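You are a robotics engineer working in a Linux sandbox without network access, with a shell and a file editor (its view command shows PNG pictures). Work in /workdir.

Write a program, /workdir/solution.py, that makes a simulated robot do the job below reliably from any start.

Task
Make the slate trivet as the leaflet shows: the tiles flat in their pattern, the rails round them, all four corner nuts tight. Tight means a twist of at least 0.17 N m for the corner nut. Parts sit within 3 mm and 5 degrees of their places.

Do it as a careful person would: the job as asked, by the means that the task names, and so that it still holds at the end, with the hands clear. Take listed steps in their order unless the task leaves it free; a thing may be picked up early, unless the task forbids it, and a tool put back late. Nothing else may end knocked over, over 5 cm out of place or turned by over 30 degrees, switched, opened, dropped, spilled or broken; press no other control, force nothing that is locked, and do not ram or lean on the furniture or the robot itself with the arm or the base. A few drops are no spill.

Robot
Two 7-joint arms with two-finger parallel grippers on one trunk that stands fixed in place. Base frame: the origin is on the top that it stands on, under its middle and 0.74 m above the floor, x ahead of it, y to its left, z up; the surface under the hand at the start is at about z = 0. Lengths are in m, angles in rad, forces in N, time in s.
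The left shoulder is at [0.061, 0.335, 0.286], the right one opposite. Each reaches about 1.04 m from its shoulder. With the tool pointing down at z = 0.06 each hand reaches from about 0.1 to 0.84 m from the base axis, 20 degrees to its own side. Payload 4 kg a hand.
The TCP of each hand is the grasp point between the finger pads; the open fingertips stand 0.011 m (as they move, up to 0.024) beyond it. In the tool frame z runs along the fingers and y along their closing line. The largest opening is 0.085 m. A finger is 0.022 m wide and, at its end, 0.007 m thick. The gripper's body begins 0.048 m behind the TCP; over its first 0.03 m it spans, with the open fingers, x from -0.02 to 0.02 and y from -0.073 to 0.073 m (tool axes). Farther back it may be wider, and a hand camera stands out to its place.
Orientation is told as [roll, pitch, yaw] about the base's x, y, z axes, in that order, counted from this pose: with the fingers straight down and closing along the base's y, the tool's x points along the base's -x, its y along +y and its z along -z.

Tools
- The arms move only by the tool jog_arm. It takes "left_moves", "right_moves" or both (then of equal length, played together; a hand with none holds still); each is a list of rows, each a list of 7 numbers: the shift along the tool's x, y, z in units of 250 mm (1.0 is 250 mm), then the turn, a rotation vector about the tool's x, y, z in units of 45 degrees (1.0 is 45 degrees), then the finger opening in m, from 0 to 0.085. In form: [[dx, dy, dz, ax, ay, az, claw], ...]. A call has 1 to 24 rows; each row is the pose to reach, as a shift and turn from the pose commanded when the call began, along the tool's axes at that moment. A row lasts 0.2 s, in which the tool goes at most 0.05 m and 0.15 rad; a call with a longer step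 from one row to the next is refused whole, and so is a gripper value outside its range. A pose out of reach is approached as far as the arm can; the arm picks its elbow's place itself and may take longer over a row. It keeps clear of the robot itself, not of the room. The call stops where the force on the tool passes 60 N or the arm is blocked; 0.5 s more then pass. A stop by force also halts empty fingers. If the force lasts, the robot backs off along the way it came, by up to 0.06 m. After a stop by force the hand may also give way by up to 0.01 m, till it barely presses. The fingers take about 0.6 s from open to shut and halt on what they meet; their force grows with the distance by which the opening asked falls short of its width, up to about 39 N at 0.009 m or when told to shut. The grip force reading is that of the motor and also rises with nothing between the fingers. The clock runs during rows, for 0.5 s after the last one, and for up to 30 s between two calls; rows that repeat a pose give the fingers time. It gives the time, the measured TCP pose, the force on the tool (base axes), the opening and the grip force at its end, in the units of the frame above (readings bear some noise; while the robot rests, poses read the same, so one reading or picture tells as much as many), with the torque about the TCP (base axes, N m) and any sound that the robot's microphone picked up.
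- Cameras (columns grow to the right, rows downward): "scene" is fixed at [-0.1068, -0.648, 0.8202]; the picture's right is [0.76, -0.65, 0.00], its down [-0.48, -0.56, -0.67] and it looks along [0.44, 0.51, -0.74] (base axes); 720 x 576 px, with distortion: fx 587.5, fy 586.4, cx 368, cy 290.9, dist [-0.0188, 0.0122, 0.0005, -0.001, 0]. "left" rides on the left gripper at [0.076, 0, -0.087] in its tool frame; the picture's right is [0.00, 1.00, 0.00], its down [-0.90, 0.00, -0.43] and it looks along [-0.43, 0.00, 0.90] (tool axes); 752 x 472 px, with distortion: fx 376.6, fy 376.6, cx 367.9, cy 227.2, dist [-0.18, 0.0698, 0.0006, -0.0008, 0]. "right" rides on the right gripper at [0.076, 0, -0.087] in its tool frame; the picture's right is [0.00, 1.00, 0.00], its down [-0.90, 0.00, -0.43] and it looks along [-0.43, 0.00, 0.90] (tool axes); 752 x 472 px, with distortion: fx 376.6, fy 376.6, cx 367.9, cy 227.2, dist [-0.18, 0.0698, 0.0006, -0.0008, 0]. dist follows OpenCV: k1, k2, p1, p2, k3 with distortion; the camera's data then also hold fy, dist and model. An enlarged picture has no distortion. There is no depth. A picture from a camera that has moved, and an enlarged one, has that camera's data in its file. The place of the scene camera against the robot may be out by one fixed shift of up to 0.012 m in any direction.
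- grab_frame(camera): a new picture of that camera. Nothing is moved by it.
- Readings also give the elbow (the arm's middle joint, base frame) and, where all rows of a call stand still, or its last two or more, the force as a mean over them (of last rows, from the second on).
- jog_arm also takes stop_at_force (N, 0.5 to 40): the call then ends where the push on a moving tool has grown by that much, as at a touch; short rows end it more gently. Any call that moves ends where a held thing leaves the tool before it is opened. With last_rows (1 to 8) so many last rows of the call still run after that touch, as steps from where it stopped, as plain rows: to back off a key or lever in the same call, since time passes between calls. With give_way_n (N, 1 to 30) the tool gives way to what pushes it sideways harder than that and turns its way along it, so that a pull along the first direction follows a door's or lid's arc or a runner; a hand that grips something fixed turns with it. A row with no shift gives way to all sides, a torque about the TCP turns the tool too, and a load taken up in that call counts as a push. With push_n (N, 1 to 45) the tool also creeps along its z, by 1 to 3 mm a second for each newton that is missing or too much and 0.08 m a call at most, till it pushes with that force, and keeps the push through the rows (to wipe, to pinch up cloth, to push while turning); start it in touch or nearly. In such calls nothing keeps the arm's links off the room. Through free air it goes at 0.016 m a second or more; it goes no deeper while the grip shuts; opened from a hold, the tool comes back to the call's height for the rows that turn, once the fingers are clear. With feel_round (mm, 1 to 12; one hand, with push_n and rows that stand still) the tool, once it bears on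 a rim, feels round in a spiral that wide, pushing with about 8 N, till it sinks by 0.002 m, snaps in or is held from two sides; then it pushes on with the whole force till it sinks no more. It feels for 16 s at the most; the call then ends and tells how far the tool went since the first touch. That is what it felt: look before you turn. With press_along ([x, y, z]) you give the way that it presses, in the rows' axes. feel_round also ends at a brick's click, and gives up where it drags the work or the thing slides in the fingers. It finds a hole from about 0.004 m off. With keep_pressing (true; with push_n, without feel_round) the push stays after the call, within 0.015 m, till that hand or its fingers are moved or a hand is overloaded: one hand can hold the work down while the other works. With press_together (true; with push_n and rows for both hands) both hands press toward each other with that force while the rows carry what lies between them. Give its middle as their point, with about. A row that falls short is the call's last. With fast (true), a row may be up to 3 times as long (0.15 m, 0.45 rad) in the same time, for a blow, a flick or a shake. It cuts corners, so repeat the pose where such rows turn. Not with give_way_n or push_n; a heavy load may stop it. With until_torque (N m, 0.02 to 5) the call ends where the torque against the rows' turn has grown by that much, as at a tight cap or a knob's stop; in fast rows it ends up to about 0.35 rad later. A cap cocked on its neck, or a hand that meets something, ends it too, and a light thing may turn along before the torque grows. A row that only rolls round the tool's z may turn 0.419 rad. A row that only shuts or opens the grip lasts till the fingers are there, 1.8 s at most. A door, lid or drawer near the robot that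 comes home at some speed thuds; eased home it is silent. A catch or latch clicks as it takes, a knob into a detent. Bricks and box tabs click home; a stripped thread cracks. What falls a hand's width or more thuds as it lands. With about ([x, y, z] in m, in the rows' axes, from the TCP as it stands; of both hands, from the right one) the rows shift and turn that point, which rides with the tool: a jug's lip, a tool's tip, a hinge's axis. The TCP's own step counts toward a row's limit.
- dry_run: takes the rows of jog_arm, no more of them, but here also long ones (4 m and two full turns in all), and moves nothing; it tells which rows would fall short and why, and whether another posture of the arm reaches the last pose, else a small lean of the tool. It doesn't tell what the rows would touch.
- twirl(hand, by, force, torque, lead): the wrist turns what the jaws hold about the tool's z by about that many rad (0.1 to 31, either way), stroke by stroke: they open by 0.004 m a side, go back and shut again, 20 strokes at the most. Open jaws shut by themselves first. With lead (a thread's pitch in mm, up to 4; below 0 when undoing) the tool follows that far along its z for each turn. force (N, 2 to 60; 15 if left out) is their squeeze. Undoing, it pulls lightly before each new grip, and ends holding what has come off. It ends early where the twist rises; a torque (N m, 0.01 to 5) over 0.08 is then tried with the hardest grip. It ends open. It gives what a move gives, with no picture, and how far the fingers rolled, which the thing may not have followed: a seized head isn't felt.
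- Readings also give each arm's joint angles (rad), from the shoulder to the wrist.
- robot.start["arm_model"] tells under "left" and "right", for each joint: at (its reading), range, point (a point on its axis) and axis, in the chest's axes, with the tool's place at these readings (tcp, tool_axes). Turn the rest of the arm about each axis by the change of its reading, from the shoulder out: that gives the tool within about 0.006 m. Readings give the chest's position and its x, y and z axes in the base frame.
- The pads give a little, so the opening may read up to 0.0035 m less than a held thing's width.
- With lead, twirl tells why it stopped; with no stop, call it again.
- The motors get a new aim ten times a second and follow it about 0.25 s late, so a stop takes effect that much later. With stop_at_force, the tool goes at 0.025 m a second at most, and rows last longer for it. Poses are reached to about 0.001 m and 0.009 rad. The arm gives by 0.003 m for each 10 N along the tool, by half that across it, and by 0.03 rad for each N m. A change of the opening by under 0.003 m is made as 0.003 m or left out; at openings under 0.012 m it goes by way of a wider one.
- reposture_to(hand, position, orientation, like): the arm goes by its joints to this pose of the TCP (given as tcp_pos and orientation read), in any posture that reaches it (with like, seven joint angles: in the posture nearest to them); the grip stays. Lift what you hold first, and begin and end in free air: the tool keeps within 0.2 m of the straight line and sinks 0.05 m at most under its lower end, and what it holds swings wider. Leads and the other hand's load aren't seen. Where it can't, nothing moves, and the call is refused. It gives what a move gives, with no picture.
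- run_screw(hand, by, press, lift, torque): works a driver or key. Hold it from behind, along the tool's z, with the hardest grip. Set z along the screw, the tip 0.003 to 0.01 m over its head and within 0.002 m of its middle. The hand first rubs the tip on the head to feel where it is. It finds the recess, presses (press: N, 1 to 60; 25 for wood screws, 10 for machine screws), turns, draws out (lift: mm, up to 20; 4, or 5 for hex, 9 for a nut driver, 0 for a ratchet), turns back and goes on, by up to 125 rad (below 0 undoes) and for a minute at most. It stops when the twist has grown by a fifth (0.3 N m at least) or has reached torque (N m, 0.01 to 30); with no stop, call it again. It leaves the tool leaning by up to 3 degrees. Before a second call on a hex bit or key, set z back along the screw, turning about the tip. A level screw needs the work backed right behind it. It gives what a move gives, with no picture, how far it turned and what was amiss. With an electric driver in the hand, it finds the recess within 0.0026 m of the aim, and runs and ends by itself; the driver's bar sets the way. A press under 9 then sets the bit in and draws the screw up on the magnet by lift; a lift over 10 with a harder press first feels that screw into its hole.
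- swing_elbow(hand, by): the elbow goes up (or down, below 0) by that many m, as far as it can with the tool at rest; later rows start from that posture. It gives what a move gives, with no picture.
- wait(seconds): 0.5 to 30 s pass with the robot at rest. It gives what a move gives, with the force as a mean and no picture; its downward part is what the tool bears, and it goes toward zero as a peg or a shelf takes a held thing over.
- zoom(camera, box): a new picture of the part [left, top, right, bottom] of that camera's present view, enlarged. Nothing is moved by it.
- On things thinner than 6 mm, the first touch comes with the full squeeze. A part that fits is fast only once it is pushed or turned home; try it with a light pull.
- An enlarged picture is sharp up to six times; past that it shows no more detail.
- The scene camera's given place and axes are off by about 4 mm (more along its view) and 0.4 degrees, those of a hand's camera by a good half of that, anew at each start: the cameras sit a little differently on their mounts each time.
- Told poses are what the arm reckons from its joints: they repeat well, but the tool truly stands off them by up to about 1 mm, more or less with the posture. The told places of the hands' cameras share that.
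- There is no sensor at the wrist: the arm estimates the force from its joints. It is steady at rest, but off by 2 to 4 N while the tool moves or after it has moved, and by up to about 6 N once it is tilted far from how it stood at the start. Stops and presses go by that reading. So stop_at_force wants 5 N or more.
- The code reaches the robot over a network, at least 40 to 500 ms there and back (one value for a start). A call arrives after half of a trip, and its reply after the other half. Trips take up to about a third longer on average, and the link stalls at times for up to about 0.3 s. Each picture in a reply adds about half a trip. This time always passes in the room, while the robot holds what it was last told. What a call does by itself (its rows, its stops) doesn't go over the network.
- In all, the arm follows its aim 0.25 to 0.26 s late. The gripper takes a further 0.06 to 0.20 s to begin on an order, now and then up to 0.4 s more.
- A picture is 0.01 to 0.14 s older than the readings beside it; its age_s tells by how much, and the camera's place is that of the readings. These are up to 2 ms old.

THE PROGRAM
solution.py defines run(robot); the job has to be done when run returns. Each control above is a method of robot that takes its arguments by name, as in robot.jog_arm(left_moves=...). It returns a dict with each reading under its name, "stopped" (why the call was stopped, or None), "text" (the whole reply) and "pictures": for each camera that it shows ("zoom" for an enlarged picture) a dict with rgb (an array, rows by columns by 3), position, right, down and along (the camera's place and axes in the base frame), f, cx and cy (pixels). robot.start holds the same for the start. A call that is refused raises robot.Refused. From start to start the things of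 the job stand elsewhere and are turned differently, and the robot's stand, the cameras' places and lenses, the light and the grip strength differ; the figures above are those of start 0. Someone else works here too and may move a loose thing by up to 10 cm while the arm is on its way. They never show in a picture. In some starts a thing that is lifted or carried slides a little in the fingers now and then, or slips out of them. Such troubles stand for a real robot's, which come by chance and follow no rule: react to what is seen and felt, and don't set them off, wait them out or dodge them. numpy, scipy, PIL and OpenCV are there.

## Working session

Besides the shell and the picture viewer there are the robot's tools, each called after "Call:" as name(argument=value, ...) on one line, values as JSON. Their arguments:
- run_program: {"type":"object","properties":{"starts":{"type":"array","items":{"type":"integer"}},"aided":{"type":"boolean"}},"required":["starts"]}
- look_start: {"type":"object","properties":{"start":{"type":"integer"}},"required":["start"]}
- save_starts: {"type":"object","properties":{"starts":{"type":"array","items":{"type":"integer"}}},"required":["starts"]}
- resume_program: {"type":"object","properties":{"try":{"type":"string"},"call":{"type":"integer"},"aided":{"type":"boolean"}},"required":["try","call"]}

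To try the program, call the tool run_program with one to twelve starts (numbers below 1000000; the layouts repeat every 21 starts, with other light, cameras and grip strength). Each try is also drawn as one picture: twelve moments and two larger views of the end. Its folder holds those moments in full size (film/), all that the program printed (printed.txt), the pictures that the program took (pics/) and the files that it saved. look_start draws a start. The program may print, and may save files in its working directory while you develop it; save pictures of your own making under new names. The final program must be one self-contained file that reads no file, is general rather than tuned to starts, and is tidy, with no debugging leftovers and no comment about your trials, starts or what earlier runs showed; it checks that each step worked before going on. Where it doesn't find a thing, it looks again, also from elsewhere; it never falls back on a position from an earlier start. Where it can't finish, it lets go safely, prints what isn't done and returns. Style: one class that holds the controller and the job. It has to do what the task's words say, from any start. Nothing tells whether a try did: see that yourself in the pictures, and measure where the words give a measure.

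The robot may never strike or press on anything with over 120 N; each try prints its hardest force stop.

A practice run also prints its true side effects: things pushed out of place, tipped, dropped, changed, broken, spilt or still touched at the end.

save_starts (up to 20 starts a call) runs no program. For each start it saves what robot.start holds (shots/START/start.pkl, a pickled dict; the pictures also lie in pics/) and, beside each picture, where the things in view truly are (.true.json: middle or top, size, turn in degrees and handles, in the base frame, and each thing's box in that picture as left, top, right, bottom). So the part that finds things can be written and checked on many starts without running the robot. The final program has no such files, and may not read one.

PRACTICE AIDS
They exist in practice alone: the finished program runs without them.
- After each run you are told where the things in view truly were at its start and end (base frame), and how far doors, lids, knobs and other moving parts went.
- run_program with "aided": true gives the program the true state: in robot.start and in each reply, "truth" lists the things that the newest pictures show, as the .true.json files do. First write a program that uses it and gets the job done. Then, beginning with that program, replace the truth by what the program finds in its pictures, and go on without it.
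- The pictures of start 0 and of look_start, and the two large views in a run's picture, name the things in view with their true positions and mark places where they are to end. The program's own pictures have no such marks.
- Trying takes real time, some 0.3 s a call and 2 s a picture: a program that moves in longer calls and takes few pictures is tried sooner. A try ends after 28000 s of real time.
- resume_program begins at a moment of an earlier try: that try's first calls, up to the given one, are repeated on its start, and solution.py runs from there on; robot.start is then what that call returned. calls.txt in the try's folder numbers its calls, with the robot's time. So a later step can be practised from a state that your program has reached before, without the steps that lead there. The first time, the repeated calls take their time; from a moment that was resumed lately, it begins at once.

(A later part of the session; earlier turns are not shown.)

```bash
cd /workdir; sed -n 450,904p src/e_job.py
```

```text
            raise RuntimeError("no hand can get there")
        k, index = np.unravel_index((costs + whim * self.dice.random(costs.shape)).argmin(), costs.shape)
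        return arms[k], index

    def handling(self, arm, name, frames, ways):
        """The effort of holding a part at each of these poses in each way and turn, and the tool's poses."""
        tools = np.array(frames)[:, None, None] @ ways
        return self.effort(arm, np.stack([tools, raised(tools, LOOK_HEIGHT)]), KINDS[name].width + 0.016).max(0), tools

    def finger_room(self, part, grip):
        """How far each finger can stand off a part on the way down to it; 0 if they don't fit."""
        others, tool, width = self.clutter(part) + [TABLE], part.frame @ grip, KINDS[part.name].width
        return next((room for room in (0.008, 0.005, 0.003) if gaps(
            finger_solids(tool, width + 2 * room) + finger_solids(tool, width), others)[0] > 0.0018), 0)

    def landing(self, seat, grip):
        """Where, in board axes, to set a part down for a seat; None if there is no room.

        A tile lands where the fingers have room, and from where it can be slid to its seat.
        """
        if not seat.name.endswith("tile"):
            return seat.frame
        others = [placed(solid, inverse(self.board)) for solid in self.clutter()]
        tile = body(seat.name, raised(seat.frame, 0.002))
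        solids, best = [tile] + finger_solids(seat.frame @ grip, KINDS[seat.name].width + 0.007), np.zeros(3)
        for reach, step in ((0.052, 0.002), (0.002, 0.0002)):
            shifts = best + level_grid(reach, step)
            shifts = shifts[outside(prism(BOARD.outline, -1, 1), seat.frame[:3, 3] + shifts) < -0.018]
            room = gaps(solids, others, shifts)
            shifts, room = shifts[room > -0.0008], room[room > -0.0008]
            free = free_ways(tile, others, shifts) if len(shifts) else []
            if not np.any(free):
                return None
            choice = np.argmax(np.minimum(room, 0.0025) - 0.015 * np.linalg.norm(shifts, axis=1) - ~free)
            best = shifts[choice]
        return pose(*best) @ seat.frame if room[choice] > 0.0003 else None

    def spots(self, name, seats):
        """Free places on the table, each with the effort of taking a part from there to a seat."""
        points = self.dice.uniform((0.1, -0.7, 0), (0.8, 0.7, 0), (500, 3))
        points = points[Delaunay(self.table_points).find_simplex(points[:, :2]) >= 0]
        others = self.clutter() + [placed(LEAFLET, self.leaflet), placed(WALL, self.wall)]
        frames = []
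        for yaw in self.dice.uniform(0, TURN, 8):
            free = points[gaps([body(name, pose(yaw=yaw))], others, points) > 0.03]
            frames += [pose(*point, yaw) for point in self.dice.permutation(free)[:10]]
        frames = [frame for frame in frames if self.clearance(load_balls(name, inverse(frame))) > 0.03]
        if not frames:
            raise RuntimeError("there is no free place on the table")
        ways, onward = ways_to_hold(name, KINDS[name].tilt), np.inf
        for arm in self.arms:
            taking = self.handling(arm, name, frames, ways)[0].min(2)
            giving = self.handling(arm, name, [self.board @ seat.frame for seat in seats], ways)[0].min((0, 2))
            onward = np.minimum(onward, (taking + giving).min(1))
        return frames, onward

    def plan_pick(self, parts, seats, by_way_of_table=False):
        """The arm, part and grip with which a part gets most easily to a seat, or to a free place; None if none does."""
        name, options = parts[0].name, []
        ways = ways_to_hold(name, 0.8 if by_way_of_table else KINDS[name].tilt)
        targets, onward = self.spots(name, seats) if by_way_of_table else ([self.board @ seat.frame for seat in seats], [0])
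        for arm in self.arms:
            taking, starts = self.handling(arm, name, [part.frame for part in parts], ways)
            if np.isfinite(taking).any():
                giving, ends = self.handling(arm, name, targets, ways)
                between = way_length(stations_of(arm, starts)[:, None, :, :, None], stations_of(arm, ends)[:, :, None])
                costs = ((taking + self.approach_cost(arm, starts))[:, None, :, :, None] + between
                         + (giving + np.reshape(onward, (-1, 1, 1)))[:, :, None])
                options += [(costs[index], arm, index) for index in zip(*np.nonzero(np.isfinite(costs)))]
        rooms, landings, plans = {}, {}, []
        for cost, arm, (part, target, way, first, second) in sorted(options, key=lambda option: option[0]):
            if plans and cost > min(plan.cost for plan in plans):
                break
            if (part, way, first) not in rooms:
                rooms[part, way, first] = self.finger_room(parts[part], ways[way, first])
            if rooms[part, way, first] and (target, way, second) not in landings:
                landings[target, way, second] = by_way_of_table or self.landing(seats[target], ways[way, second]) is not None
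            if rooms[part, way, first] and landings[target, way, second]:
                plans.append(Item(cost=cost + 800 * (0.008 - rooms[part, way, first]), arm=arm, part=parts[part],
                                  grip=ways[way, first], relay=by_way_of_table))
        return min(plans, key=lambda plan: plan.cost, default=None)

    def better_place(self, part):
        """The shift that makes a part easier to take: away from what crowds it, and into easy reach."""
        shifts, others, name = level_grid(0.12, 0.008), self.clutter(part), part.name
        places, size = part.frame[:3, 3] + shifts, np.abs(KINDS[name].shape.outline).max()
        usable = free_ways(body(name, raised(part.frame, 0.002)), others, shifts)
        if self.on_board(part):
            usable &= outside(prism(BOARD.outline, -1, 1), carry(inverse(self.board), places)) < -0.018
        else:
            hull = Delaunay([*self.table_points, *(places[len(places) // 2, :2] + circle(0, 0, 0.03, 6))])
            usable &= hull.find_simplex(places[:, :2]) >= 0
        crowding = np.mean([(0.008 - gaps(finger_solids(part.frame @ grip, KINDS[name].width), others, shifts)).clip(0)
                            for grip in ways_to_hold(name, 0).reshape(-1, 4, 4)], 0)
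        remote = np.min([(np.abs(np.linalg.norm((places - arm.shoulder)[:, :2], axis=1) - 0.48) - 0.16).clip(0)
                         for arm in self.arms], 0)
        hemmed = (0.05 - self.clearance(np.c_[places, np.full(len(places), size)][:, None])).clip(0)
        cost = 10 * crowding + remote + hemmed + 0.1 * np.linalg.norm(shifts, axis=1) + np.where(usable, 0, np.inf)
        cost[len(cost) // 2] = np.inf
        if not np.isfinite(cost.min()):
            raise RuntimeError(f"the {name} can be neither taken nor slid")
        return shifts[cost.argmin()]

    def plan_touch(self, part, shift):
        """The arm, its pose for dragging a part by the top, and its pose for looking at the part, both in part axes."""
        sort, options = KINDS[part.name], []
        for x, y in sort.touches:
            point = carry(part.frame, (x, y, sort.shape.top))
            stances = [(heading(self.tool(arm)) + np.pi + turn, 0.0) for arm in self.arms for turn in np.arange(0, TURN, TURN / 8)]
            stances += [(np.arctan2(*(arm.shoulder - point)[1::-1]) + turn, tilt) for arm in self.arms
                        for turn in (0, -0.4, 0.4) for tilt in (-0.7, -0.4, 0.5, 0.85, 1.0, 1.15)]
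            for yaw, tilt in stances:
                tips = tilted(tilt) @ pose(FINGER_HALF * np.sign(tilt), 0, -tip_length(DRAG_OPENING))
                options.append([pose(*point, yaw) @ tips, pose(*point, yaw) @ pose(0.035, 0, 0.04) @ tips])
        options = np.array(options).swapaxes(0, 1)
        arm, index = self.easiest(self.arms, np.concatenate([options, pose(*shift) @ options]), DRAG_OPENING)
        return arm, *(inverse(part.frame) @ options[:, index])

    # ------------------------------------------------------------ handling parts

    def find_near(self, arm, part, guesses=()):
        """Look at a loose part from close by, and at what lies round it; tells whether it is where it was."""
        view, before = self.look(arm), part.frame
        if self.on_board(part):
            self.locate_board(view, [body(part.name, part.frame)])
        else:
            self.notice(view, before[:2, 3], 0.12)
        if not any(part is other for other in self.loose):
            return False
        if not self.spot(view, part, guesses):
            self.forget(part)
            self.lost = part
            raise RuntimeError(f"the {part.name} isn't where it was")
        return np.abs(shortfall(part.frame, before) / np.repeat([0.012, 0.15], 3)).max() < 1

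    def pick(self, plan):
        arm, part, width = plan.arm, plan.part, KINDS[plan.part.name].width
        self.travel(arm, raised(part.frame @ plan.grip, LOOK_HEIGHT), width + 0.03)
        room = self.find_near(arm, part) and self.finger_room(part, plan.grip)
        if not room:
            return
        goal, arm.claw = part.frame @ plan.grip, min(WIDE_OPEN, width + 2 * room)
        self.settle(arm, raised(goal, 0.022), room / 5, 0.02)
        if self.lower(arm, goal[2, 3]) and self.tool(arm)[2, 3] > goal[2, 3] + 0.003:
            raise RuntimeError(f"the fingers met something on the way down to the {part.name}")
        grip = inverse(part.frame) @ self.tool(arm)
        self.set_claw(arm, 0)
        if not -0.004 < self.read(arm, "opening") - width < 0.0025:
            self.set_claw(arm, width + 2 * room)
            raise RuntimeError(f"the fingers did not close on the {part.name} as they should")
        grip = plan.grip @ pose(*(inverse(plan.grip) @ grip)[:3, 3] * (1, 0, 1))
        arm.load = Item(name=part.name, grip=grip, relay=plan.relay, tries=0)
        self.forget(part)

    def load_solids(self, arm):
        return [body(arm.load.name, self.tool(arm) @ inverse(arm.load.grip))] if arm.load else []

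    def check_load(self, arm, view):
        """Measure how a held part sits in the fingers: it may have slid."""
        load, tool = arm.load, self.tool(arm)
        model, spin = joined([(KINDS[load.name].shape, inverse(load.grip))]), float(KINDS[load.name].period > 0)
        snug = (0.0015, 0.0005, 0.001, 0.002, 0.006, 0.003 * spin)
        best = fit(view, model, tool, snug)
        for reach in (0.003, 0.006, 0.012):
            if best.share < 0.88:
                rough = fit(view, model, tool, (reach, 0.0007, 0.7 * reach, 0.004, 15 * reach, 0.01 * spin))
                result = fit(view, model, rough.frame, snug)
                best = result if result.share > best.share + 0.08 else best
        if best.share < 0.6:
            raise RuntimeError(f"it can't be seen how the {load.name} sits in the fingers")
        load.grip = load.grip @ inverse(best.frame) @ tool

    def release(self, arm, frame):
        """Let go of a part, lift the hand and look where the part has come to lie."""
        part = Item(name=arm.load.name, frame=frame, distance=np.inf, drags=0)
        arm.load = None
        self.loose.append(part)
        self.set_claw(arm, self.read(arm, "opening") + 0.007)
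        self.lift(arm, LOOK_HEIGHT)
        self.find_near(arm, part)

    def deliver(self, arm, seats):
        """Take a held part to a seat if that can be done, or else to a free place on the table."""
        load, sort = arm.load, KINDS[arm.load.name]
        load.tries += 1
        ways = np.array([[pose(yaw=turn) @ load.grip for turn in np.arange(0, TURN - 0.01, sort.period or TURN / 10)]])
        if not load.relay and load.tries <= 4:
            costs, tools = self.handling(arm, load.name, [self.board @ seat.frame for seat in seats], ways)
            costs = (costs + self.approach_cost(arm, tools))[:, 0]
            for index in np.argsort(costs, axis=None)[:np.isfinite(costs).sum()]:
                seat, turn = np.unravel_index(index, costs.shape)
                target = self.landing(seats[seat], ways[0, turn])
                if target is not None:
                    load.grip = ways[0, turn]
                    return self.lay(arm, seats[seat], target)
        frames, onward = self.spots(load.name, seats)
        costs, tools = self.handling(arm, load.name, frames, ways)
        costs = (costs + self.approach_cost(arm, tools))[:, 0] + np.minimum(onward, 100)[:, None]
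        if not np.isfinite(costs.min()):
            raise RuntimeError(f"there is no place to put the {load.name} down")
        spot, turn = np.unravel_index(costs.argmin(), costs.shape)
        load.grip = ways[0, turn]
        return self.put_down(arm, frames[spot])

    def put_down(self, arm, frame):
        goal = frame @ arm.load.grip
        self.travel(arm, raised(goal, LOOK_HEIGHT))
        self.notice(self.look(arm), frame[:2, 3], 0.15)
        if gaps([body(arm.load.name, frame)], self.clutter())[0] < 0.02:
            raise RuntimeError("the place on the table isn't free")
        self.move(arm, raised(goal, 0.03))
        self.lower(arm, goal[2, 3] - 0.001, 7)
        self.release(arm, frame)

    def lay(self, arm, seat, target):
        """Set a held part down on the board."""
        load, sort, tile = arm.load, KINDS[seat.name], seat.name.endswith("tile")
        self.travel(arm, raised(self.board @ target, TRAVEL_HEIGHT + 0.002 - BOARD_HEIGHT - target[2, 3]) @ load.grip)
        view = self.look(arm)
        self.check_load(arm, view)
        self.locate_board(view, self.load_solids(arm))
        target = self.landing(seat, load.grip)
        if target is None:
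            raise RuntimeError(f"there is no room to set the {seat.name} down")
        dither = self.dice.normal(size=3) * (0.0005, 0.0005, 0.003) * (load.tries > 1)
        goal = self.board @ target @ pose(dither[0], dither[1], 0, dither[2]) @ load.grip
        clear = (RAIL_HEIGHT if tile else STUD_HEIGHT) + 0.005 - target[2, 3]
        self.settle(arm, raised(goal, clear), 0.0005 if tile else 0.00035, 0.007 if tile else 0.004 if sort.period else 0.1)
        self.lower(arm, goal[2, 3] + sort.release - 0.002 * (seat.name == "nut"), 8 if sort.period else 6)
        short = self.tool(arm)[2, 3] - goal[2, 3] - sort.release
        if short > 0.003:
            self.move(arm, raised(goal, clear))
            raise RuntimeError(f"the {seat.name} stopped {1000 * short:.0f} mm above its place")
        self.release(arm, raised(self.board @ target, sort.release * (seat.name == "nut")))

    def drag(self, part, shift, look_first=False):
        """Slide a part by pressing the fingertips on its top."""
        arm, touch, lookout = self.plan_touch(part, shift)
        if look_first:
            self.travel(arm, part.frame @ lookout, DRAG_OPENING)
            if not self.find_near(arm, part):
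                return
        part.drags = getattr(part, "drags", 0) + 1
        touch = part.frame @ touch
        self.travel(arm, raised(touch, 0.008), DRAG_OPENING)
        if not self.lower(arm, touch[2, 3] - 0.005, 6) or abs(self.tool(arm)[2, 3] - touch[2, 3]) > 0.004:
            self.move(arm, raised(touch, 0.04))
            self.find_near(arm, part)
            raise RuntimeError(f"the top of the {part.name} isn't felt where it should be")
        start = raised(arm.aim, -PRESS_DEPTH)
        goal = pose(*shift) @ self.tool(arm)
        self.play(arm, [start] + self.line(start, pose(*shift) @ start, 0.008))
        for _ in range(2):
            missing = shortfall(self.tool(arm), goal)[:2]
            if np.hypot(*missing) > 0.0005:
                self.move(arm, pose(*missing) @ arm.aim)
        before, part.frame = part.frame, pose(*shift) @ part.frame
        above = raised(arm.aim, 0.025)
        self.play(arm, [above] + self.line(above, part.frame @ lookout))
        self.find_near(arm, part, [pose(*share * shift) @ before for share in (0.75, 0.5, 0.25, 0)])

    def slide_to_seat(self, part, seat):
        """Count a part as laid if it is on its seat, or slide it there; tells whether either could be done."""
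        local = nearest_turn(part.name, inverse(self.board) @ part.frame, seat.frame)
        missing, tile = shortfall(local, seat.frame), part.name.endswith("tile")
        height = -missing[2] - THREAD_LENGTH / 2 * (part.name == "nut")
        if abs(height) > (0.005 if part.name == "nut" else 0.002) or np.abs(missing[3:]).max() > 0.05:
            return False
        if np.hypot(*missing[:2]) < (0.002 if not tile or getattr(part, "drags", 0) >= 3 else 0.0007):
            seat.laid, seat.done = pose(*local[:2, 3], seat.frame[2, 3], heading(local)), part.name != "nut"
            self.forget(part)
            self.say(f"{part.name} laid, {1000 * np.hypot(*missing[:2]):.1f} mm and {np.degrees(abs(missing[5])):.1f} degrees off")
            return True
        shift = (self.board[:3, :3] @ missing[:3]) * (1, 1, 0)
        course = body(part.name, raised(self.board @ seat.frame, 0.002))
        if (tile and getattr(part, "drags", 0) < 6 and np.hypot(*missing[:2]) < 0.07
                and (np.hypot(*missing[:2]) < 0.004 or free_ways(course, self.clutter(part), -0.85 * shift[None])[0])):
            self.drag(part, shift)
            return True
        return False

    def stroke_range(self, seat):
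        """The arm, and the rolls between which it can turn a nut without coming near anything."""
        options, middle = [], (self.board @ seat.frame)[:3, 3] + (0, 0, NUT_COLLAR + tip_length(KINDS["nut"].width))
        for arm in self.arms:
            stations = np.tile(stations_of(arm, pose(*middle) @ TOOL_DOWN), (27, 1))
            stations[:, ROLL] = np.linspace(-2.6, 2.6, 27)
            tools = tools_at(arm, stations)
            costs = self.effort(arm, np.stack([tools, raised(tools, 0.04)]), 0.036).max(0)
            for low, high in itertools.combinations(range(27), 2):
                if 4 <= high - low <= 20:
                    cost = costs[low:high + 1].max() + 150 / (high - low) + 5 * (arm is not self.active)
                    options.append((cost, arm, stations[high], 0.2 * (high - low)))
        cost, arm, station, span = min(options, key=lambda option: option[0])
        if not np.isfinite(cost):
            raise RuntimeError("no hand can turn this nut")
        return arm, tools_at(arm, station), span

    def nut_height(self, arm, seat):
        """Look at a nut on its stud: where the stud is, and how far the nut stands above the rail."""
        view = self.look(arm)
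        self.locate_board(view, [body("nut", raised(self.board @ seat.frame, rise)) for rise in (0, THREAD_LENGTH)])
        results = [fit(view, NUT, raised(self.board @ seat.frame, rise), (0.0003, 0.0003, 0.002, 0, 0, 0)) for rise in (0, 0.003, 0.006)]
        best = max(results, key=lambda result: result.share)
        if best.share < 0.5:
            seat.laid, self.lost = None, Item(name="nut", frame=self.board @ seat.frame)
            raise RuntimeError("the nut isn't on its stud")
        return best.frame[:3, 3], (inverse(self.board @ seat.frame) @ best.frame)[2, 3]

    def run_down(self, arm, span, opening):
        """Turn a nut stroke by stroke; tells whether it came to a stand.

        The shut jaws then ride over its knurls, so that their opening differs from stroke to stroke.
        """
        shares, widths, back = np.linspace(0, 1, int(np.ceil(span / ROW_ROLL)) + 1), [], 0.0
        for stroke in range(int(1.4 * THREAD_LENGTH / THREAD_PITCH * TURN / (span - 0.2)) + 3):
            length, rise = span - 0.2 * (stroke % 3), -THREAD_PITCH * (stroke > 0)
            rows = [(0, 0, opening)] + [(rise, share * back, opening) for share in shares] if stroke else []
            rows += [(rise, back, 0)] + [(rise + THREAD_PITCH, back + share * length, 0) for share in shares]
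            self.jog(arm, [[0, 0, z, 0, 0, roll, claw] for z, roll, claw in rows])
            back = -length
            widths.append(self.read(arm, "opening"))
            if abs(widths[-1] - KINDS["nut"].width) > 0.004:
                raise RuntimeError("the fingers lost the nut")
            if np.ptp(widths) > 0.0012:
                break
        self.jog(arm, [[0, 0, 0, 0, 0, share * back / 2, opening] for share in shares])
        return np.ptp(widths) > 0.0012

    def tighten(self, seat):
        """Run a nut down its stud, then tighten it by torque."""
        arm, start, span = self.stroke_range(seat)
        opening = KINDS["nut"].width + 0.011
        self.travel(arm, raised(start, 0.04), opening)
        self.make_way(self.other(arm), np.c_[start[None, :3, 3] + (0, 0, 0.11), 0.13])
        start[:2, 3] = self.nut_height(arm, seat)[0][:2]
        self.settle(arm, raised(start, 0.02), 0.0005, 0.1)
        if self.lower(arm, start[2, 3]) and self.tool(arm)[2, 3] > start[2, 3] + 0.003:
            raise RuntimeError("the fingers met something on the way down to the nut")
        stands = self.run_down(arm, span, opening)
        reply = self.call("twirl", hand=arm.hand, by=min(3.0, span), torque=NUT_TORQUE, force=40, lead=1000 * THREAD_PITCH)
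        self.reckon(arm)
        self.set_claw(arm, opening)
        self.lift(arm, 0.04)
        height = self.nut_height(arm, seat)[1]
        seat.done = (stands or "twist" in str(reply["stopped"])) and height < THREAD_LENGTH / 2
        if not seat.done:
            raise RuntimeError(f"the nut isn't tight yet ({1000 * height:.1f} mm above the rail)")
        self.say(f"nut tight: {reply['stopped'] or 'the hardest grip turns it no further'}")

    # ------------------------------------------------------------ the job

    def advance(self, seats):
        """Do the next thing toward filling these seats."""
        name = seats[0].name
        if self.board_in_doubt:
            return self.find_board_again()
        for arm in self.arms:
            if arm.load:
                return self.deliver(arm, [seat for seat in seats if seat.laid is None])
        if self.lost:
            lost, self.lost = self.lost, None
            return self.survey([lost.name], lost.frame[:2, 3], 0.15, 4, 0.2)
        for seat in seats:
            if seat.laid is not None:
                return self.tighten(seat)
        if not self.known(name):
            self.survey([name], self.board[:2, 3], 0.55, 10)
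            if not self.known(name):
                raise RuntimeError(f"no {name} can be found")
        parts = list(filter(self.on_board, self.known(name))) or self.known(name)
        for part, seat in itertools.product(filter(self.on_board, parts), seats):
            if self.slide_to_seat(part, seat):
                return None
        plan = self.plan_pick(parts, seats) or self.plan_pick(parts, seats, True)
        if plan:
            return self.pick(plan)
        part = parts[self.dice.integers(len(parts))]
        return self.drag(part, self.better_place(part), look_first=True)

    def take_stock(self):
        """After a mishap: lift the hands clear, and open those that hold nothing."""
        self.call("wait", seconds=0.5)
        for arm in self.arms:
            if not arm.load and self.read(arm, "grip_force") > 5:
                self.set_claw(arm, self.read(arm, "opening") + 0.008)
            rise = TRAVEL_HEIGHT - lowest(self.balls(arm))
            if rise > 0.005:
                self.lift(arm, rise)
            if not arm.load:
                self.straighten(arm, 0.35)

    def persist(self, action, finished, most_mishaps=8):
        """Repeat an action till it has got somewhere, taking stock after each mishap."""
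        mishaps, shaken = 0, False
        for _ in range(40):
            if finished():
                return
            try:
                if shaken:
                    shaken = False
                    self.take_stock()
                action()
            except (RuntimeError, self.robot.Refused) as mishap:
                self.say(mishap)
                mishaps, shaken = mishaps + 1, True
                if mishaps > most_mishaps:
                    break
        raise RuntimeError("too much has gone wrong with this step")

    def prepare(self):
        """Calibrate the cameras, make sure of the leaflet's place and find the parts."""
        views = {}

        def next_camera():
            if self.board_in_doubt:
                self.find_board_again()
            arm = next(arm for arm in self.arms if arm.hand not in views)
            views[arm.hand] = self.calibrate(arm)

        self.persist(next_camera, lambda: len(views) == len(self.arms))
        leaflet, support = fit_together(sum(views.values(), []), PAGE, self.leaflet, (0.005, 0.002, 0.004, 0.008, 0.02, 0.01),
                                        PAGE_MOUNTING)
        self.leaflet = leaflet if support > 40 else self.leaflet
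        surveys = []
        self.persist(lambda: surveys.append(self.survey(KINDS, self.board[:2, 3], 0.55, 8)), lambda: surveys)

    def finish(self):
        """Leave the hands empty and clear of the work."""
        self.take_stock()
        for arm in self.arms:
            if arm.load:
                self.deliver(arm, self.steps[0])
            if lowest(self.balls(arm)) < 0.12:
                self.lift(arm, 0.07)

    def work(self):
        try:
            self.find_room()
            self.prepare()
            while not all(seat.done for seat in self.seats):
                seats = next(seats for seats in ([seat for seat in step if not seat.done] for step in self.steps) if seats)
                self.persist(lambda: self.advance(seats), lambda: any(seat.done for seat in seats))
        except (RuntimeError, self.robot.Refused) as reason:
            self.say(f"giving up: {reason}")
        try:
            self.finish()
        except (RuntimeError, self.robot.Refused) as reason:
            self.say(f"the hands could not be cleared: {reason}")
        undone = [seat.name for seat in self.seats if not seat.done]
        self.say(f"not done: {', '.join(undone)}" if undone else "the trivet is finished")


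def run(robot):
    TrivetMaker(robot).work()
```

```bash
cd /workdir; ls runs; cat tmp/rp.py; cat tmp/i1.py; cat tmp/dev.py | head -80
```

```text
002_start1
003_start1
004_start1
005_start1
007_start1
008_start1
009_start1
010_start1
011_start1
012_start1
013_start1
014_start1
015_start1
016_start1
017_start1
018_start1
019_start1
020_start3
020_start6
exec(open('/workdir/tmp/dev.py').read())
exec(compile(open('/workdir/src/e_job.py').read(),'e_job.py','exec'))
def rundir(r): return glob.glob(f'/workdir/runs/{int(r):03d}_*' if str(r).isdigit() else '/workdir/runs/%03d_start%s'%(int(r.split('_')[0]),r.split('_')[1]))[0]
def replies(r):
    out={};last={};f=open(rundir(r)+'/replies.pkl','rb')
    while True:
        try: c,k,a,d=pickle.load(f);last={**last,**d};out[c]=(k,a,last)
        except EOFError: break
    pics=[p for p in sorted(glob.glob(rundir(r)+'/pics/*.png'),key=lambda p:int(os.path.basename(p).split('_')[0])) if not os.path.basename(p).startswith('000')]
    grabs=[(c,cam) for c in out for cam in out[c][2]['pictures']]
    for (c,cam),p in zip(grabs[::-1],pics[::-1]): out[c][2]['pictures'][cam]['file']=p
    return out
def withpics(d):
    d=dict(d);d['pictures']={c:{**p,'rgb':np.array(Image.open(p['file']).convert('RGB'))} for c,p in d['pictures'].items()};return d
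def listing(R,a,b):
    for c in range(a,b+1):
        if c not in R: continue
        k,arg,d=R[c];h=arg.get('hand') or arg.get('camera') or ('left' if 'left_moves' in arg else 'right');h=h if h in HANDS else 'left'
        rows=arg.get(h+'_moves',[]);o={x:y for x,y in arg.items() if 'moves' not in x and x not in('hand','camera','like','position','orientation')}
        print(c,'%.1f'%d['clock'],k[:4],h[0],len(rows),o or '',show(tool_of(d,h)@TOOL_DOWN),'op %.4f gf %.0f'%(d[h+'_opening'],d[h+'_grip_force']),'F',np.round(d[h+'_ft_force'],1),'Tz %.2f'%d[h+'_torque'][2],d['stopped'] or '',[os.path.basename(p.get('file','')) for p in d['pictures'].values()] or '')
class Dev(TrivetMaker): pass
import __main__
__main__.Dev=Dev
class Replay:
    class Refused(Exception): pass
    class Diverged(BaseException): pass
    def __init__(s,R,count,strict=True): s.R=R;s.count=count;s.strict=strict
    def __getattr__(s,k):
        def f(**a):
            s.count+=1
            if s.count not in s.R or s.R[s.count][0]!=k: raise s.Diverged(s.count)
            return withpics(s.R[s.count][2])
        return f
def state(r,c,cls=None):
    cs=sorted(int(os.path.basename(p)[:-4]) for p in glob.glob(rundir(r)+'/state/*.pkl'));c=max(x for x in cs if x<=c)
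    j=(cls or Dev).__new__(cls or Dev);vars(j).update(pickle.load(open(rundir(r)+f'/state/{c}.pkl','rb')));return j
def replay(r,c,R=None,cls=None):
    j=state(r,c,cls);j.robot=Replay(R or replies(r),j.count);return j
def step(j):
    seats=next(seats for seats in ([s for s in st if not s.done] for st in j.steps) if seats)
    try: j.advance(seats)
    except RuntimeError as e: print('mishap',e)
    except Replay.Diverged as e: print('diverged at',e)
FITS=[]
_fit=fit
def fit(view,model,frame,slack,blockers=()):
    r=_fit(view,model,frame,slack,blockers);FITS.append((view,model,r,frame));return r
if __name__=='__main__' and len(sys.argv)==4 and sys.argv[0].endswith('rp.py'): listing(replies(sys.argv[1]),int(sys.argv[2]),int(sys.argv[3]))
exec(open('/workdir/tmp/rp.py').read())
def inspect(r,cs,k=1,cols=2,last=2):
    R=replies(r);ims=[]
    for c in cs:
        j=replay(r,c,R);c0=j.count;FITS.clear();j.checkpoint=lambda:None;step(j)
        print('from',c0,'to',j.robot.count,'board',show(j.board),[(a.load.name,show(inverse(a.load.grip))) for a in j.arms if a.load])
        views=[]
        for f in FITS:
            if not any(f[0].light is v.light for v in views): views.append(f[0])
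        for v in views:
            fs=[f for f in FITS if f[0].light is v.light]
            print('   ',[('%d e %.2f'%(len(f[1].edges),f[2].share),show(inverse(f[3])@f[2].frame)) for f in fs][-4:])
            ims.append(draw(fs[-1][0],[f[2] for f in fs[-last:]],k))
    sheet(ims[:6],cols);return j
if sys.argv[0].endswith('i1.py'): inspect(sys.argv[1],map(int,sys.argv[2:]))
import sys,pickle,json,time,glob,os
from PIL import Image
for f in sorted(glob.glob('/workdir/src/[a-d]_*.py')): exec(compile(open(f).read(),f,'exec'))
np.set_printoptions(precision=4,suppress=True,linewidth=200)
_mv=make_view
def make_view(p,frame=None):
    v=_mv(p,frame);v.rgb=np.asarray(p['rgb'],np.float32);return v
def ld(run,n): return pickle.load(open(f'/workdir/runs/{run}/{n}.pkl','rb'))
def tool_of(d,h):
    T=np.eye(4);T[:3,:3]=Rotation.from_euler('xyz',d[h+'_orientation']).as_matrix();T=T@TOOL_DOWN;T[:3,3]=d[h+'_tcp_pos'];return T
MOUNT0=np.eye(4);MOUNT0[:3,:3]=Rotation.from_matrix(np.array([[0,1,0],[-.9026,0,-.4305],[-.4305,0,.9026]]).T).as_matrix();MOUNT0[:3,3]=[.076,0,-.087]
def hview(p,mount=MOUNT0,h=None):
    h=h or p.get('hand','left');T=tool_of(p['state'],h);v=make_view(p,T@mount);block_fingers(v,T,p['state'][h+'_opening']);v.tool=T;return v
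def draw(view,fits,k=2,crop=None):
    im=view.rgb.copy();im[view.blocked>0]=im[view.blocked>0]*.7+[0,0,70]
    im=cv2.resize(im.clip(0,255).astype(np.uint8),None,fx=k,fy=k,interpolation=cv2.INTER_CUBIC)
    for r in fits:
        if not hasattr(r,'edges'): continue
        for e,g,o in zip(r.edges,r.good,r.outline):
            a,b=(project(view,carry(r.frame,[e[:3]-e[3:6]*e[6]*.6,e[:3]+e[3:6]*e[6]*.6]))+.5)*k-.5
            cv2.line(im,tuple((a*16).round().astype(int)),tuple((b*16).round().astype(int)),((0,255,0) if o else (0,200,255)) if g else (255,0,0),1,cv2.LINE_AA,4)
    if crop is not None: im=im[crop[1]*k:crop[3]*k,crop[0]*k:crop[2]*k]
    return im
def sheet(ims,cols,name='/workdir/tmp/a.png'):
    H=max(i.shape[0] for i in ims);W=max(i.shape[1] for i in ims)
    ims=[np.pad(i,((0,H-i.shape[0]),(0,W-i.shape[1]),(0,0))) for i in ims]
    while len(ims)%cols: ims.append(ims[0]*0)
    Image.fromarray(np.vstack([np.hstack(ims[i:i+cols]) for i in range(0,len(ims),cols)])).save(name)
def show(T): 
    s=unscrew(T);return '[%.1f %.1f %.1f | %.2f %.2f %.2f]'%(*(s[:3]*1000),*np.degrees(Rotation.from_matrix(T[:3,:3]).as_euler('xyz')))
def tpose(t):
    T=pose(*t['centre'][:2],t['foot_top_z'][0],np.radians(t['yaw']))
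    if 'board' in t['name']: return raised(T,BOARD_HEIGHT)
    if 'beige' in t['name']: c=CORNER_MIDDLE-(CORNER_LEG-CORNER_CLIP)/2;return T@pose(c,c)
    return T
def tkind(t):
    w=t['name'].split();return t['name'] if 'rail' in t['name'] else 'nut' if 'nut' in w else w[0]+' '+w[-1]
def start(s): return pickle.load(open(f'/workdir/shots/{s}/start.pkl','rb'))
def truth(s):
    out={}
    for c in ('scene','left','right'):
        j=json.load(open(f'/workdir/shots/{s}/pics/000_{c}.true.json'));j=j if isinstance(j,list) else j['things']
        for t in j: out[(t['name'],*t['centre'])]=t
    return list(out.values())
```

```bash
cd /workdir; cat tmp/mock.py; ls tmp
```

```text
import sys
exec(open('/workdir/tmp/dev.py').read())
exec(compile(open('/workdir/src/e_job.py').read(),'e_job.py','exec'))
ROOM=pickle.load(open('/workdir/tmp/room.pkl','rb'))
class Fake:
    class Refused(Exception): pass
    def __init__(s,n):
        s.n=n;s.start=start(n);s.arms={h:make_arm(h,s.start) for h in HANDS};s.q={h:np.array(s.start[h+'_joint angles']) for h in HANDS}
        s.open={h:.085 for h in HANDS};s.held={h:None for h in HANDS};s.clock=0;s.board,s.leaflet,s.wall=ROOM[n];s.calls=0;s.pics=0;s.repost=0
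        s.parts=[Item(name=tkind(t),frame=tpose(t)) for t in truth(n) if 'board' not in t['name']]
        rng=np.random.default_rng(n);hull=Delaunay([p.frame[:2,3] for p in s.parts]);s.job=None;s.minroom=(1,None);s.drags=0
        stand=stand_balls([a.shoulder for a in s.arms.values()])
        for name in KINDS:
            need=sum(x.name==name for st in leaflet_steps() for x in st)-sum(p.name==name for p in s.parts)
            while need>0:
                f=pose(*rng.uniform((0,-.8),(.9,.8)),0,rng.uniform(0,6))
                if hull.find_simplex(f[:2,3])<0: continue
                o=[body(p.name,p.frame) for p in s.parts]+[placed(prism(BOARD.outline,-1,1),s.board),placed(LEAFLET,s.leaflet),placed(WALL,s.wall)]
                if gaps([body(name,f)],o)[0]>.02 and ball_gaps(np.r_[f[:3,3],.04][None],stand).min()>0: s.parts.append(Item(name=name,frame=f));need-=1
    def T(s,h): return kinematics(s.arms[h],s.q[h])[2]
    def reply(s,stopped=None):
        s.calls+=1;d={'clock':s.clock,'stopped':stopped,'pictures':{}}
        for h in HANDS:
            T=s.T(h);d[h+'_tcp_pos']=T[:3,3];d[h+'_orientation']=Rotation.from_matrix((T@TOOL_DOWN)[:3,:3]).as_euler('xyz');d[h+'_joint angles']=s.q[h];d[h+'_opening']=s.open[h];d[h+'_grip_force']=22 if s.held[h] else 0
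        return d
    def watch(s,h):
        j=s.job
        if j is None or j.leaflet is None: return
        a=j.arms[HANDS.index(h)];b=j.other(a)
        r=j.clearance(arm_balls(a,s.q[h],j.cover(a)),arm_balls(b,s.q[b.hand],j.cover(b)))
        if r<s.minroom[0]: s.minroom=(round(float(r),3),round(s.clock))
    def jog_arm(s,left_moves=None,right_moves=None,stop_at_force=None):
        h='left' if left_moves else 'right';rows=np.array(left_moves or right_moves);a=s.arms[h];T0=s.T(h);prev=np.eye(4);stopped=None
        if len(rows)>24: raise s.Refused('too many rows')
        for r in rows:
            F=screw(r[:6]*ROW_UNITS);d=unscrew(inverse(prev)@F);prev=F
            roll=np.abs(d[:5]).max()<1e-5
            if np.linalg.norm(d[:3])>.05 or np.linalg.norm(d[3:])>(.419 if roll else .15) or not 0<=r[6]<=.085: raise s.Refused(f'step {d} {r[6]}')
        for r in rows:
            before=s.T(h);G=T0@screw(r[:6]*ROW_UNITS)
            dt=.2 if not stop_at_force else max(.2,np.linalg.norm(G[:3,3]-before[:3,3])/.025)
            touch=None
            if not s.held[h] and abs(s.open[h]-DRAG_OPENING)<1e-3:
                low=np.vstack([f.corners for f in finger_solids(G,s.open[h])]);low=low[low[:,2]<low[:,2].min()+1e-4].mean(0)
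                for p in s.parts:
                    if outside(body(p.name,p.frame),low)<1e-4: touch=p
                if touch and stop_at_force: G=raised(G,touch.frame[2,3]+KINDS[touch.name].shape.top-low[2]);stopped='touch'
            q=follow(a,s.q[h],[G,G])[-1];lim=a.limits-JOINT_MARGINS*[[1],[-1]]
            if (q<lim[0]).any() or (q>lim[1]).any(): print('  LIMIT',h,q)
            s.q[h]=np.clip(q,*lim);s.clock+=dt;T=s.T(h);s.watch(h)
            if touch and not stop_at_force: touch.frame=pose(*(T[:2,3]-before[:2,3]))@touch.frame
            if s.held[h]:
                p,g=s.held[h];p.frame=T@g
                if r[6]>KINDS[p.name].width:
                    s.held[h]=None;on=outside(prism(BOARD.outline,-1,1),carry(inverse(s.board),p.frame[:3,3]))<0
                    z=(s.board[2,3]+(RAIL_HEIGHT if p.name=='nut' else 0)) if on else 0
                    if p.name=='nut' and on: z=max(z,p.z-(getattr(p,'turned',0))/TURN*.001) if hasattr(p,'z') else z+.006;p.z=z;p.turned=0
                    p.frame=levelled(p.frame,z);s.clock+=.3
                elif p.name=='nut' and hasattr(p,'z'): p.turned+=unscrew(inverse(before)@T)[5]
            elif r[6]==0:
                for p in s.parts:
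                    if outside(prism(KINDS[p.name].shape.outline,-.01,.035),carry(inverse(p.frame),carry(T,(0,0,.02))))<0: s.held[h]=(p,inverse(T)@p.frame)
                s.clock+=.5
            s.open[h]=KINDS[s.held[h][0].name].width if s.held[h] else r[6]
            if stopped: s.drags+=1;break
        s.clock+=.5+.35
        return s.reply(stopped)
    def reposture_to(s,hand,position,orientation,like):
        q0=s.q[hand];s.repost+=1
        for q in np.linspace(q0,like,15): s.q[hand]=q;s.watch(hand)
        s.clock+=np.abs(q0-like).max()/.33+1;return s.reply()
    def twirl(s,hand,**k): s.clock+=6;return s.reply('the twist rose')
    def wait(s,seconds): s.clock+=seconds;return s.reply()
class Mock(TrivetMaker):
    verbose=False
    def say(self,t):
        if self.verbose or not(' laid' in str(t) or 'nut tight' in str(t)): super().say(t)
    def find_room(self):
        r=self.robot;r.job=self;self.board,self.leaflet,self.wall=r.board,r.leaflet,r.wall
        for arm in self.arms:
            view=self.view_of(r.start['pictures'][arm.hand],arm)
            arm.blank=Item(**{**vars(view),"frame":inverse(self.tool(arm))@view.frame,"blocked":0*view.blocked});block_fingers(arm.blank,np.eye(4),WIDE_OPEN)
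        self.table_points+=list(carry(self.board,BOARD.body.corners)[:,:2])
    def look(self,arm):
        self.robot.clock+=.5;self.robot.pics+=1
        v=Item(**{**vars(arm.blank),'frame':self.tool(arm)@arm.blank.frame,'blocked':0*arm.blank.blocked,'trust':1});v.told=v.frame
        block_balls(v,self.balls(self.other(arm)));block_fingers(v,self.tool(arm),self.read(arm,'opening'));return v
    def locate_board(self,*a,**k): self.board_in_doubt=False
    def check_load(self,*a): pass
    def spot(self,view,part,guesses=()):
        p=min((p for p in self.robot.parts if p.name==part.name),key=lambda p:apart(p,part))
        w=visible_edges(view,KINDS[p.name].shape,p.frame,self.clutter(part))[2]
        if w<.3: print('  poor view',part.name,w)
        part.frame=nearest_turn(p.name,p.frame,part.frame);return apart(p,part)<.005
    def nut_height(self,arm,seat):
        p=min((p for p in self.robot.parts if p.name=='nut'),key=lambda p:apart(p,Item(frame=self.board@seat.frame)))
        return p.frame[:3,3],p.frame[2,3]-self.board[2,3]-RAIL_HEIGHT
    def deliver(self,arm,seats):
        if arm.load.relay: self.say(f'relay {arm.load.name}')
        return super().deliver(arm,seats)
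    def better_place(self,part):
        s=super().better_place(part);self.say(f'pre-drag {part.name} {part.frame[:2,3]} by {s}');return s
def mock(n,verbose=False):
    global find_parts,fit,misses,fit_together
    r=Fake(n)
    def find_parts(view,names,middle,radius,**k):
        out=[]
        for p in r.parts:
            if p.name in names and p.frame[2,3]<.003 and np.abs(p.frame[:2,3]-middle).max()<radius and not any(h and h[0] is p for h in r.held.values()):
                if visible_edges(view,KINDS[p.name].shape,p.frame,[])[2]>.85 and unit(view.frame[:3,3]-p.frame[:3,3])[2]>.5: out.append(Item(name=p.name,frame=p.frame.copy()))
        return out
    def fit(view,model,frame,*a): return Item(share=1,frame=frame,good=np.zeros(1,bool),edges=np.zeros((1,14)))
    def misses(*a): return np.zeros(3)
    def fit_together(v,m,g,*a): return g,0
    j=Mock(r);j.verbose=verbose;t=time.process_time();j.work()
    print(f'== start {n}: clock {r.clock:.0f} cpu {time.process_time()-t:.0f} calls {r.calls} pics {r.pics} repost {r.repost} drags {r.drags} minroom {r.minroom}',flush=True)
    return j
if __name__=='__main__':
    v='-v' in sys.argv
    for n in [int(a) for a in sys.argv[1:] if a!='-v']: mock(n,v)
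a.png
an1.py
an2.py
an3.py
b.png
ba.py
c.png
col.py
col2.py
dev.py
devrun.py
exp_q.py
f1.py
f2.py
f3.py
f4.py
f5.py
g1.py
geo.py
i1.py
k1.py
k2.py
k3.py
lay.png
lay.py
leaf.pkl
leaf.py
leaf2.py
mast.py
mock.log
mock.py
mos.py
mount.py
mount1.pkl
nh.py
nt.py
nt2.py
obs.pkl
room.pkl
rp.py
sheet.py
sheet0.png
sheet1.png
src_old
t1.py
t2.py
t3.py
th.py
v1.py
v2.py
```

```bash
cd /workdir; for r in 013 014 015 016 017 018 019; do echo "== $r"; grep -i -E "twirl|twist|rolled|nut" runs/${r}_start1/printed.txt | cut -c1-260 | head -24; done; cat tmp/nt2.py | head -60
```

```text
== 013
    ['fingers rolled: 3.002', 'strokes: 3']
twirl t 363.8 [0.5337, 0.1208, 0.0632] [-0.5 -0.2  0.1] [   -9.9    10.1 -1074.9] F [1.5, 0.9, 0.0] T [-0.19, 0.26, 0.06] open 0.0355 0.1 q [0.14, 0.833, -0.476, 1.543, 0.457, 0.892, 1.285] 
== 014
== 015
== 016
== 017
  637.5 s  [469] the nut stopped 8 mm above its place
  645.4 s  [479] the nut stopped 8 mm above its place
  652.3 s  [488] nut laid, 1.1 mm and 0.0 degrees off
  782.6 s  [512] the nut isn't tight yet (2.9 mm above the rail)
  847.9 s  [531] the nut isn't tight yet (3.2 mm above the rail)
  914.4 s  [552] the nut isn't tight yet (3.0 mm above the rail)
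  981.7 s  [573] the nut isn't tight yet (3.0 mm above the rail)
 1048.4 s  [591] the nut isn't tight yet (3.1 mm above the rail)
 1122.0 s  [609] the nut isn't tight yet (5.2 mm above the rail)
 1197.1 s  [629] the nut isn't tight yet (5.3 mm above the rail)
 1199.3 s  [631] not done: nut, nut, nut, nut
== 018
== 019
exec(open('/workdir/tmp/nt.py').read().split("for n,o in zip(nuts,obs):\n    if len(o)<2")[0].replace('0.33','0.28'))
o=obs[int(np.argmax([len(o) for o in obs]))];print(len(o))
n=nuts[int(np.argmax([len(o) for o in obs]))]
def f(x):
    out=[]
    for c,v,r in o:
        rr=Item(**vars(r));e=r.edges.copy();rim_=e[:,13]==RIM;top=e[:,2]>0.006
        e[~rim_,:2]*=1+x[4]/NUT_RADIUS;e[rim_,:2]*=1+x[5]/0.0034;e[top,2]+=x[2];e[~top,2]+=x[3];rr.edges=e
        out.append(misses(v,rr,pose(*x[:2])@n.frame))
    return np.concatenate(out)
s=least_squares(f,np.zeros(6),x_scale=1e-3,loss='soft_l1');print(np.round(s.x*1000,2),np.sqrt(np.mean(s.fun**2)))
for c,v,r in o: print(c,show(r.frame),'%.2f'%r.share,'%.3f'%np.linalg.norm(v.frame[:3,3]-r.frame[:3,3]))
# single view radius at fixed height
```

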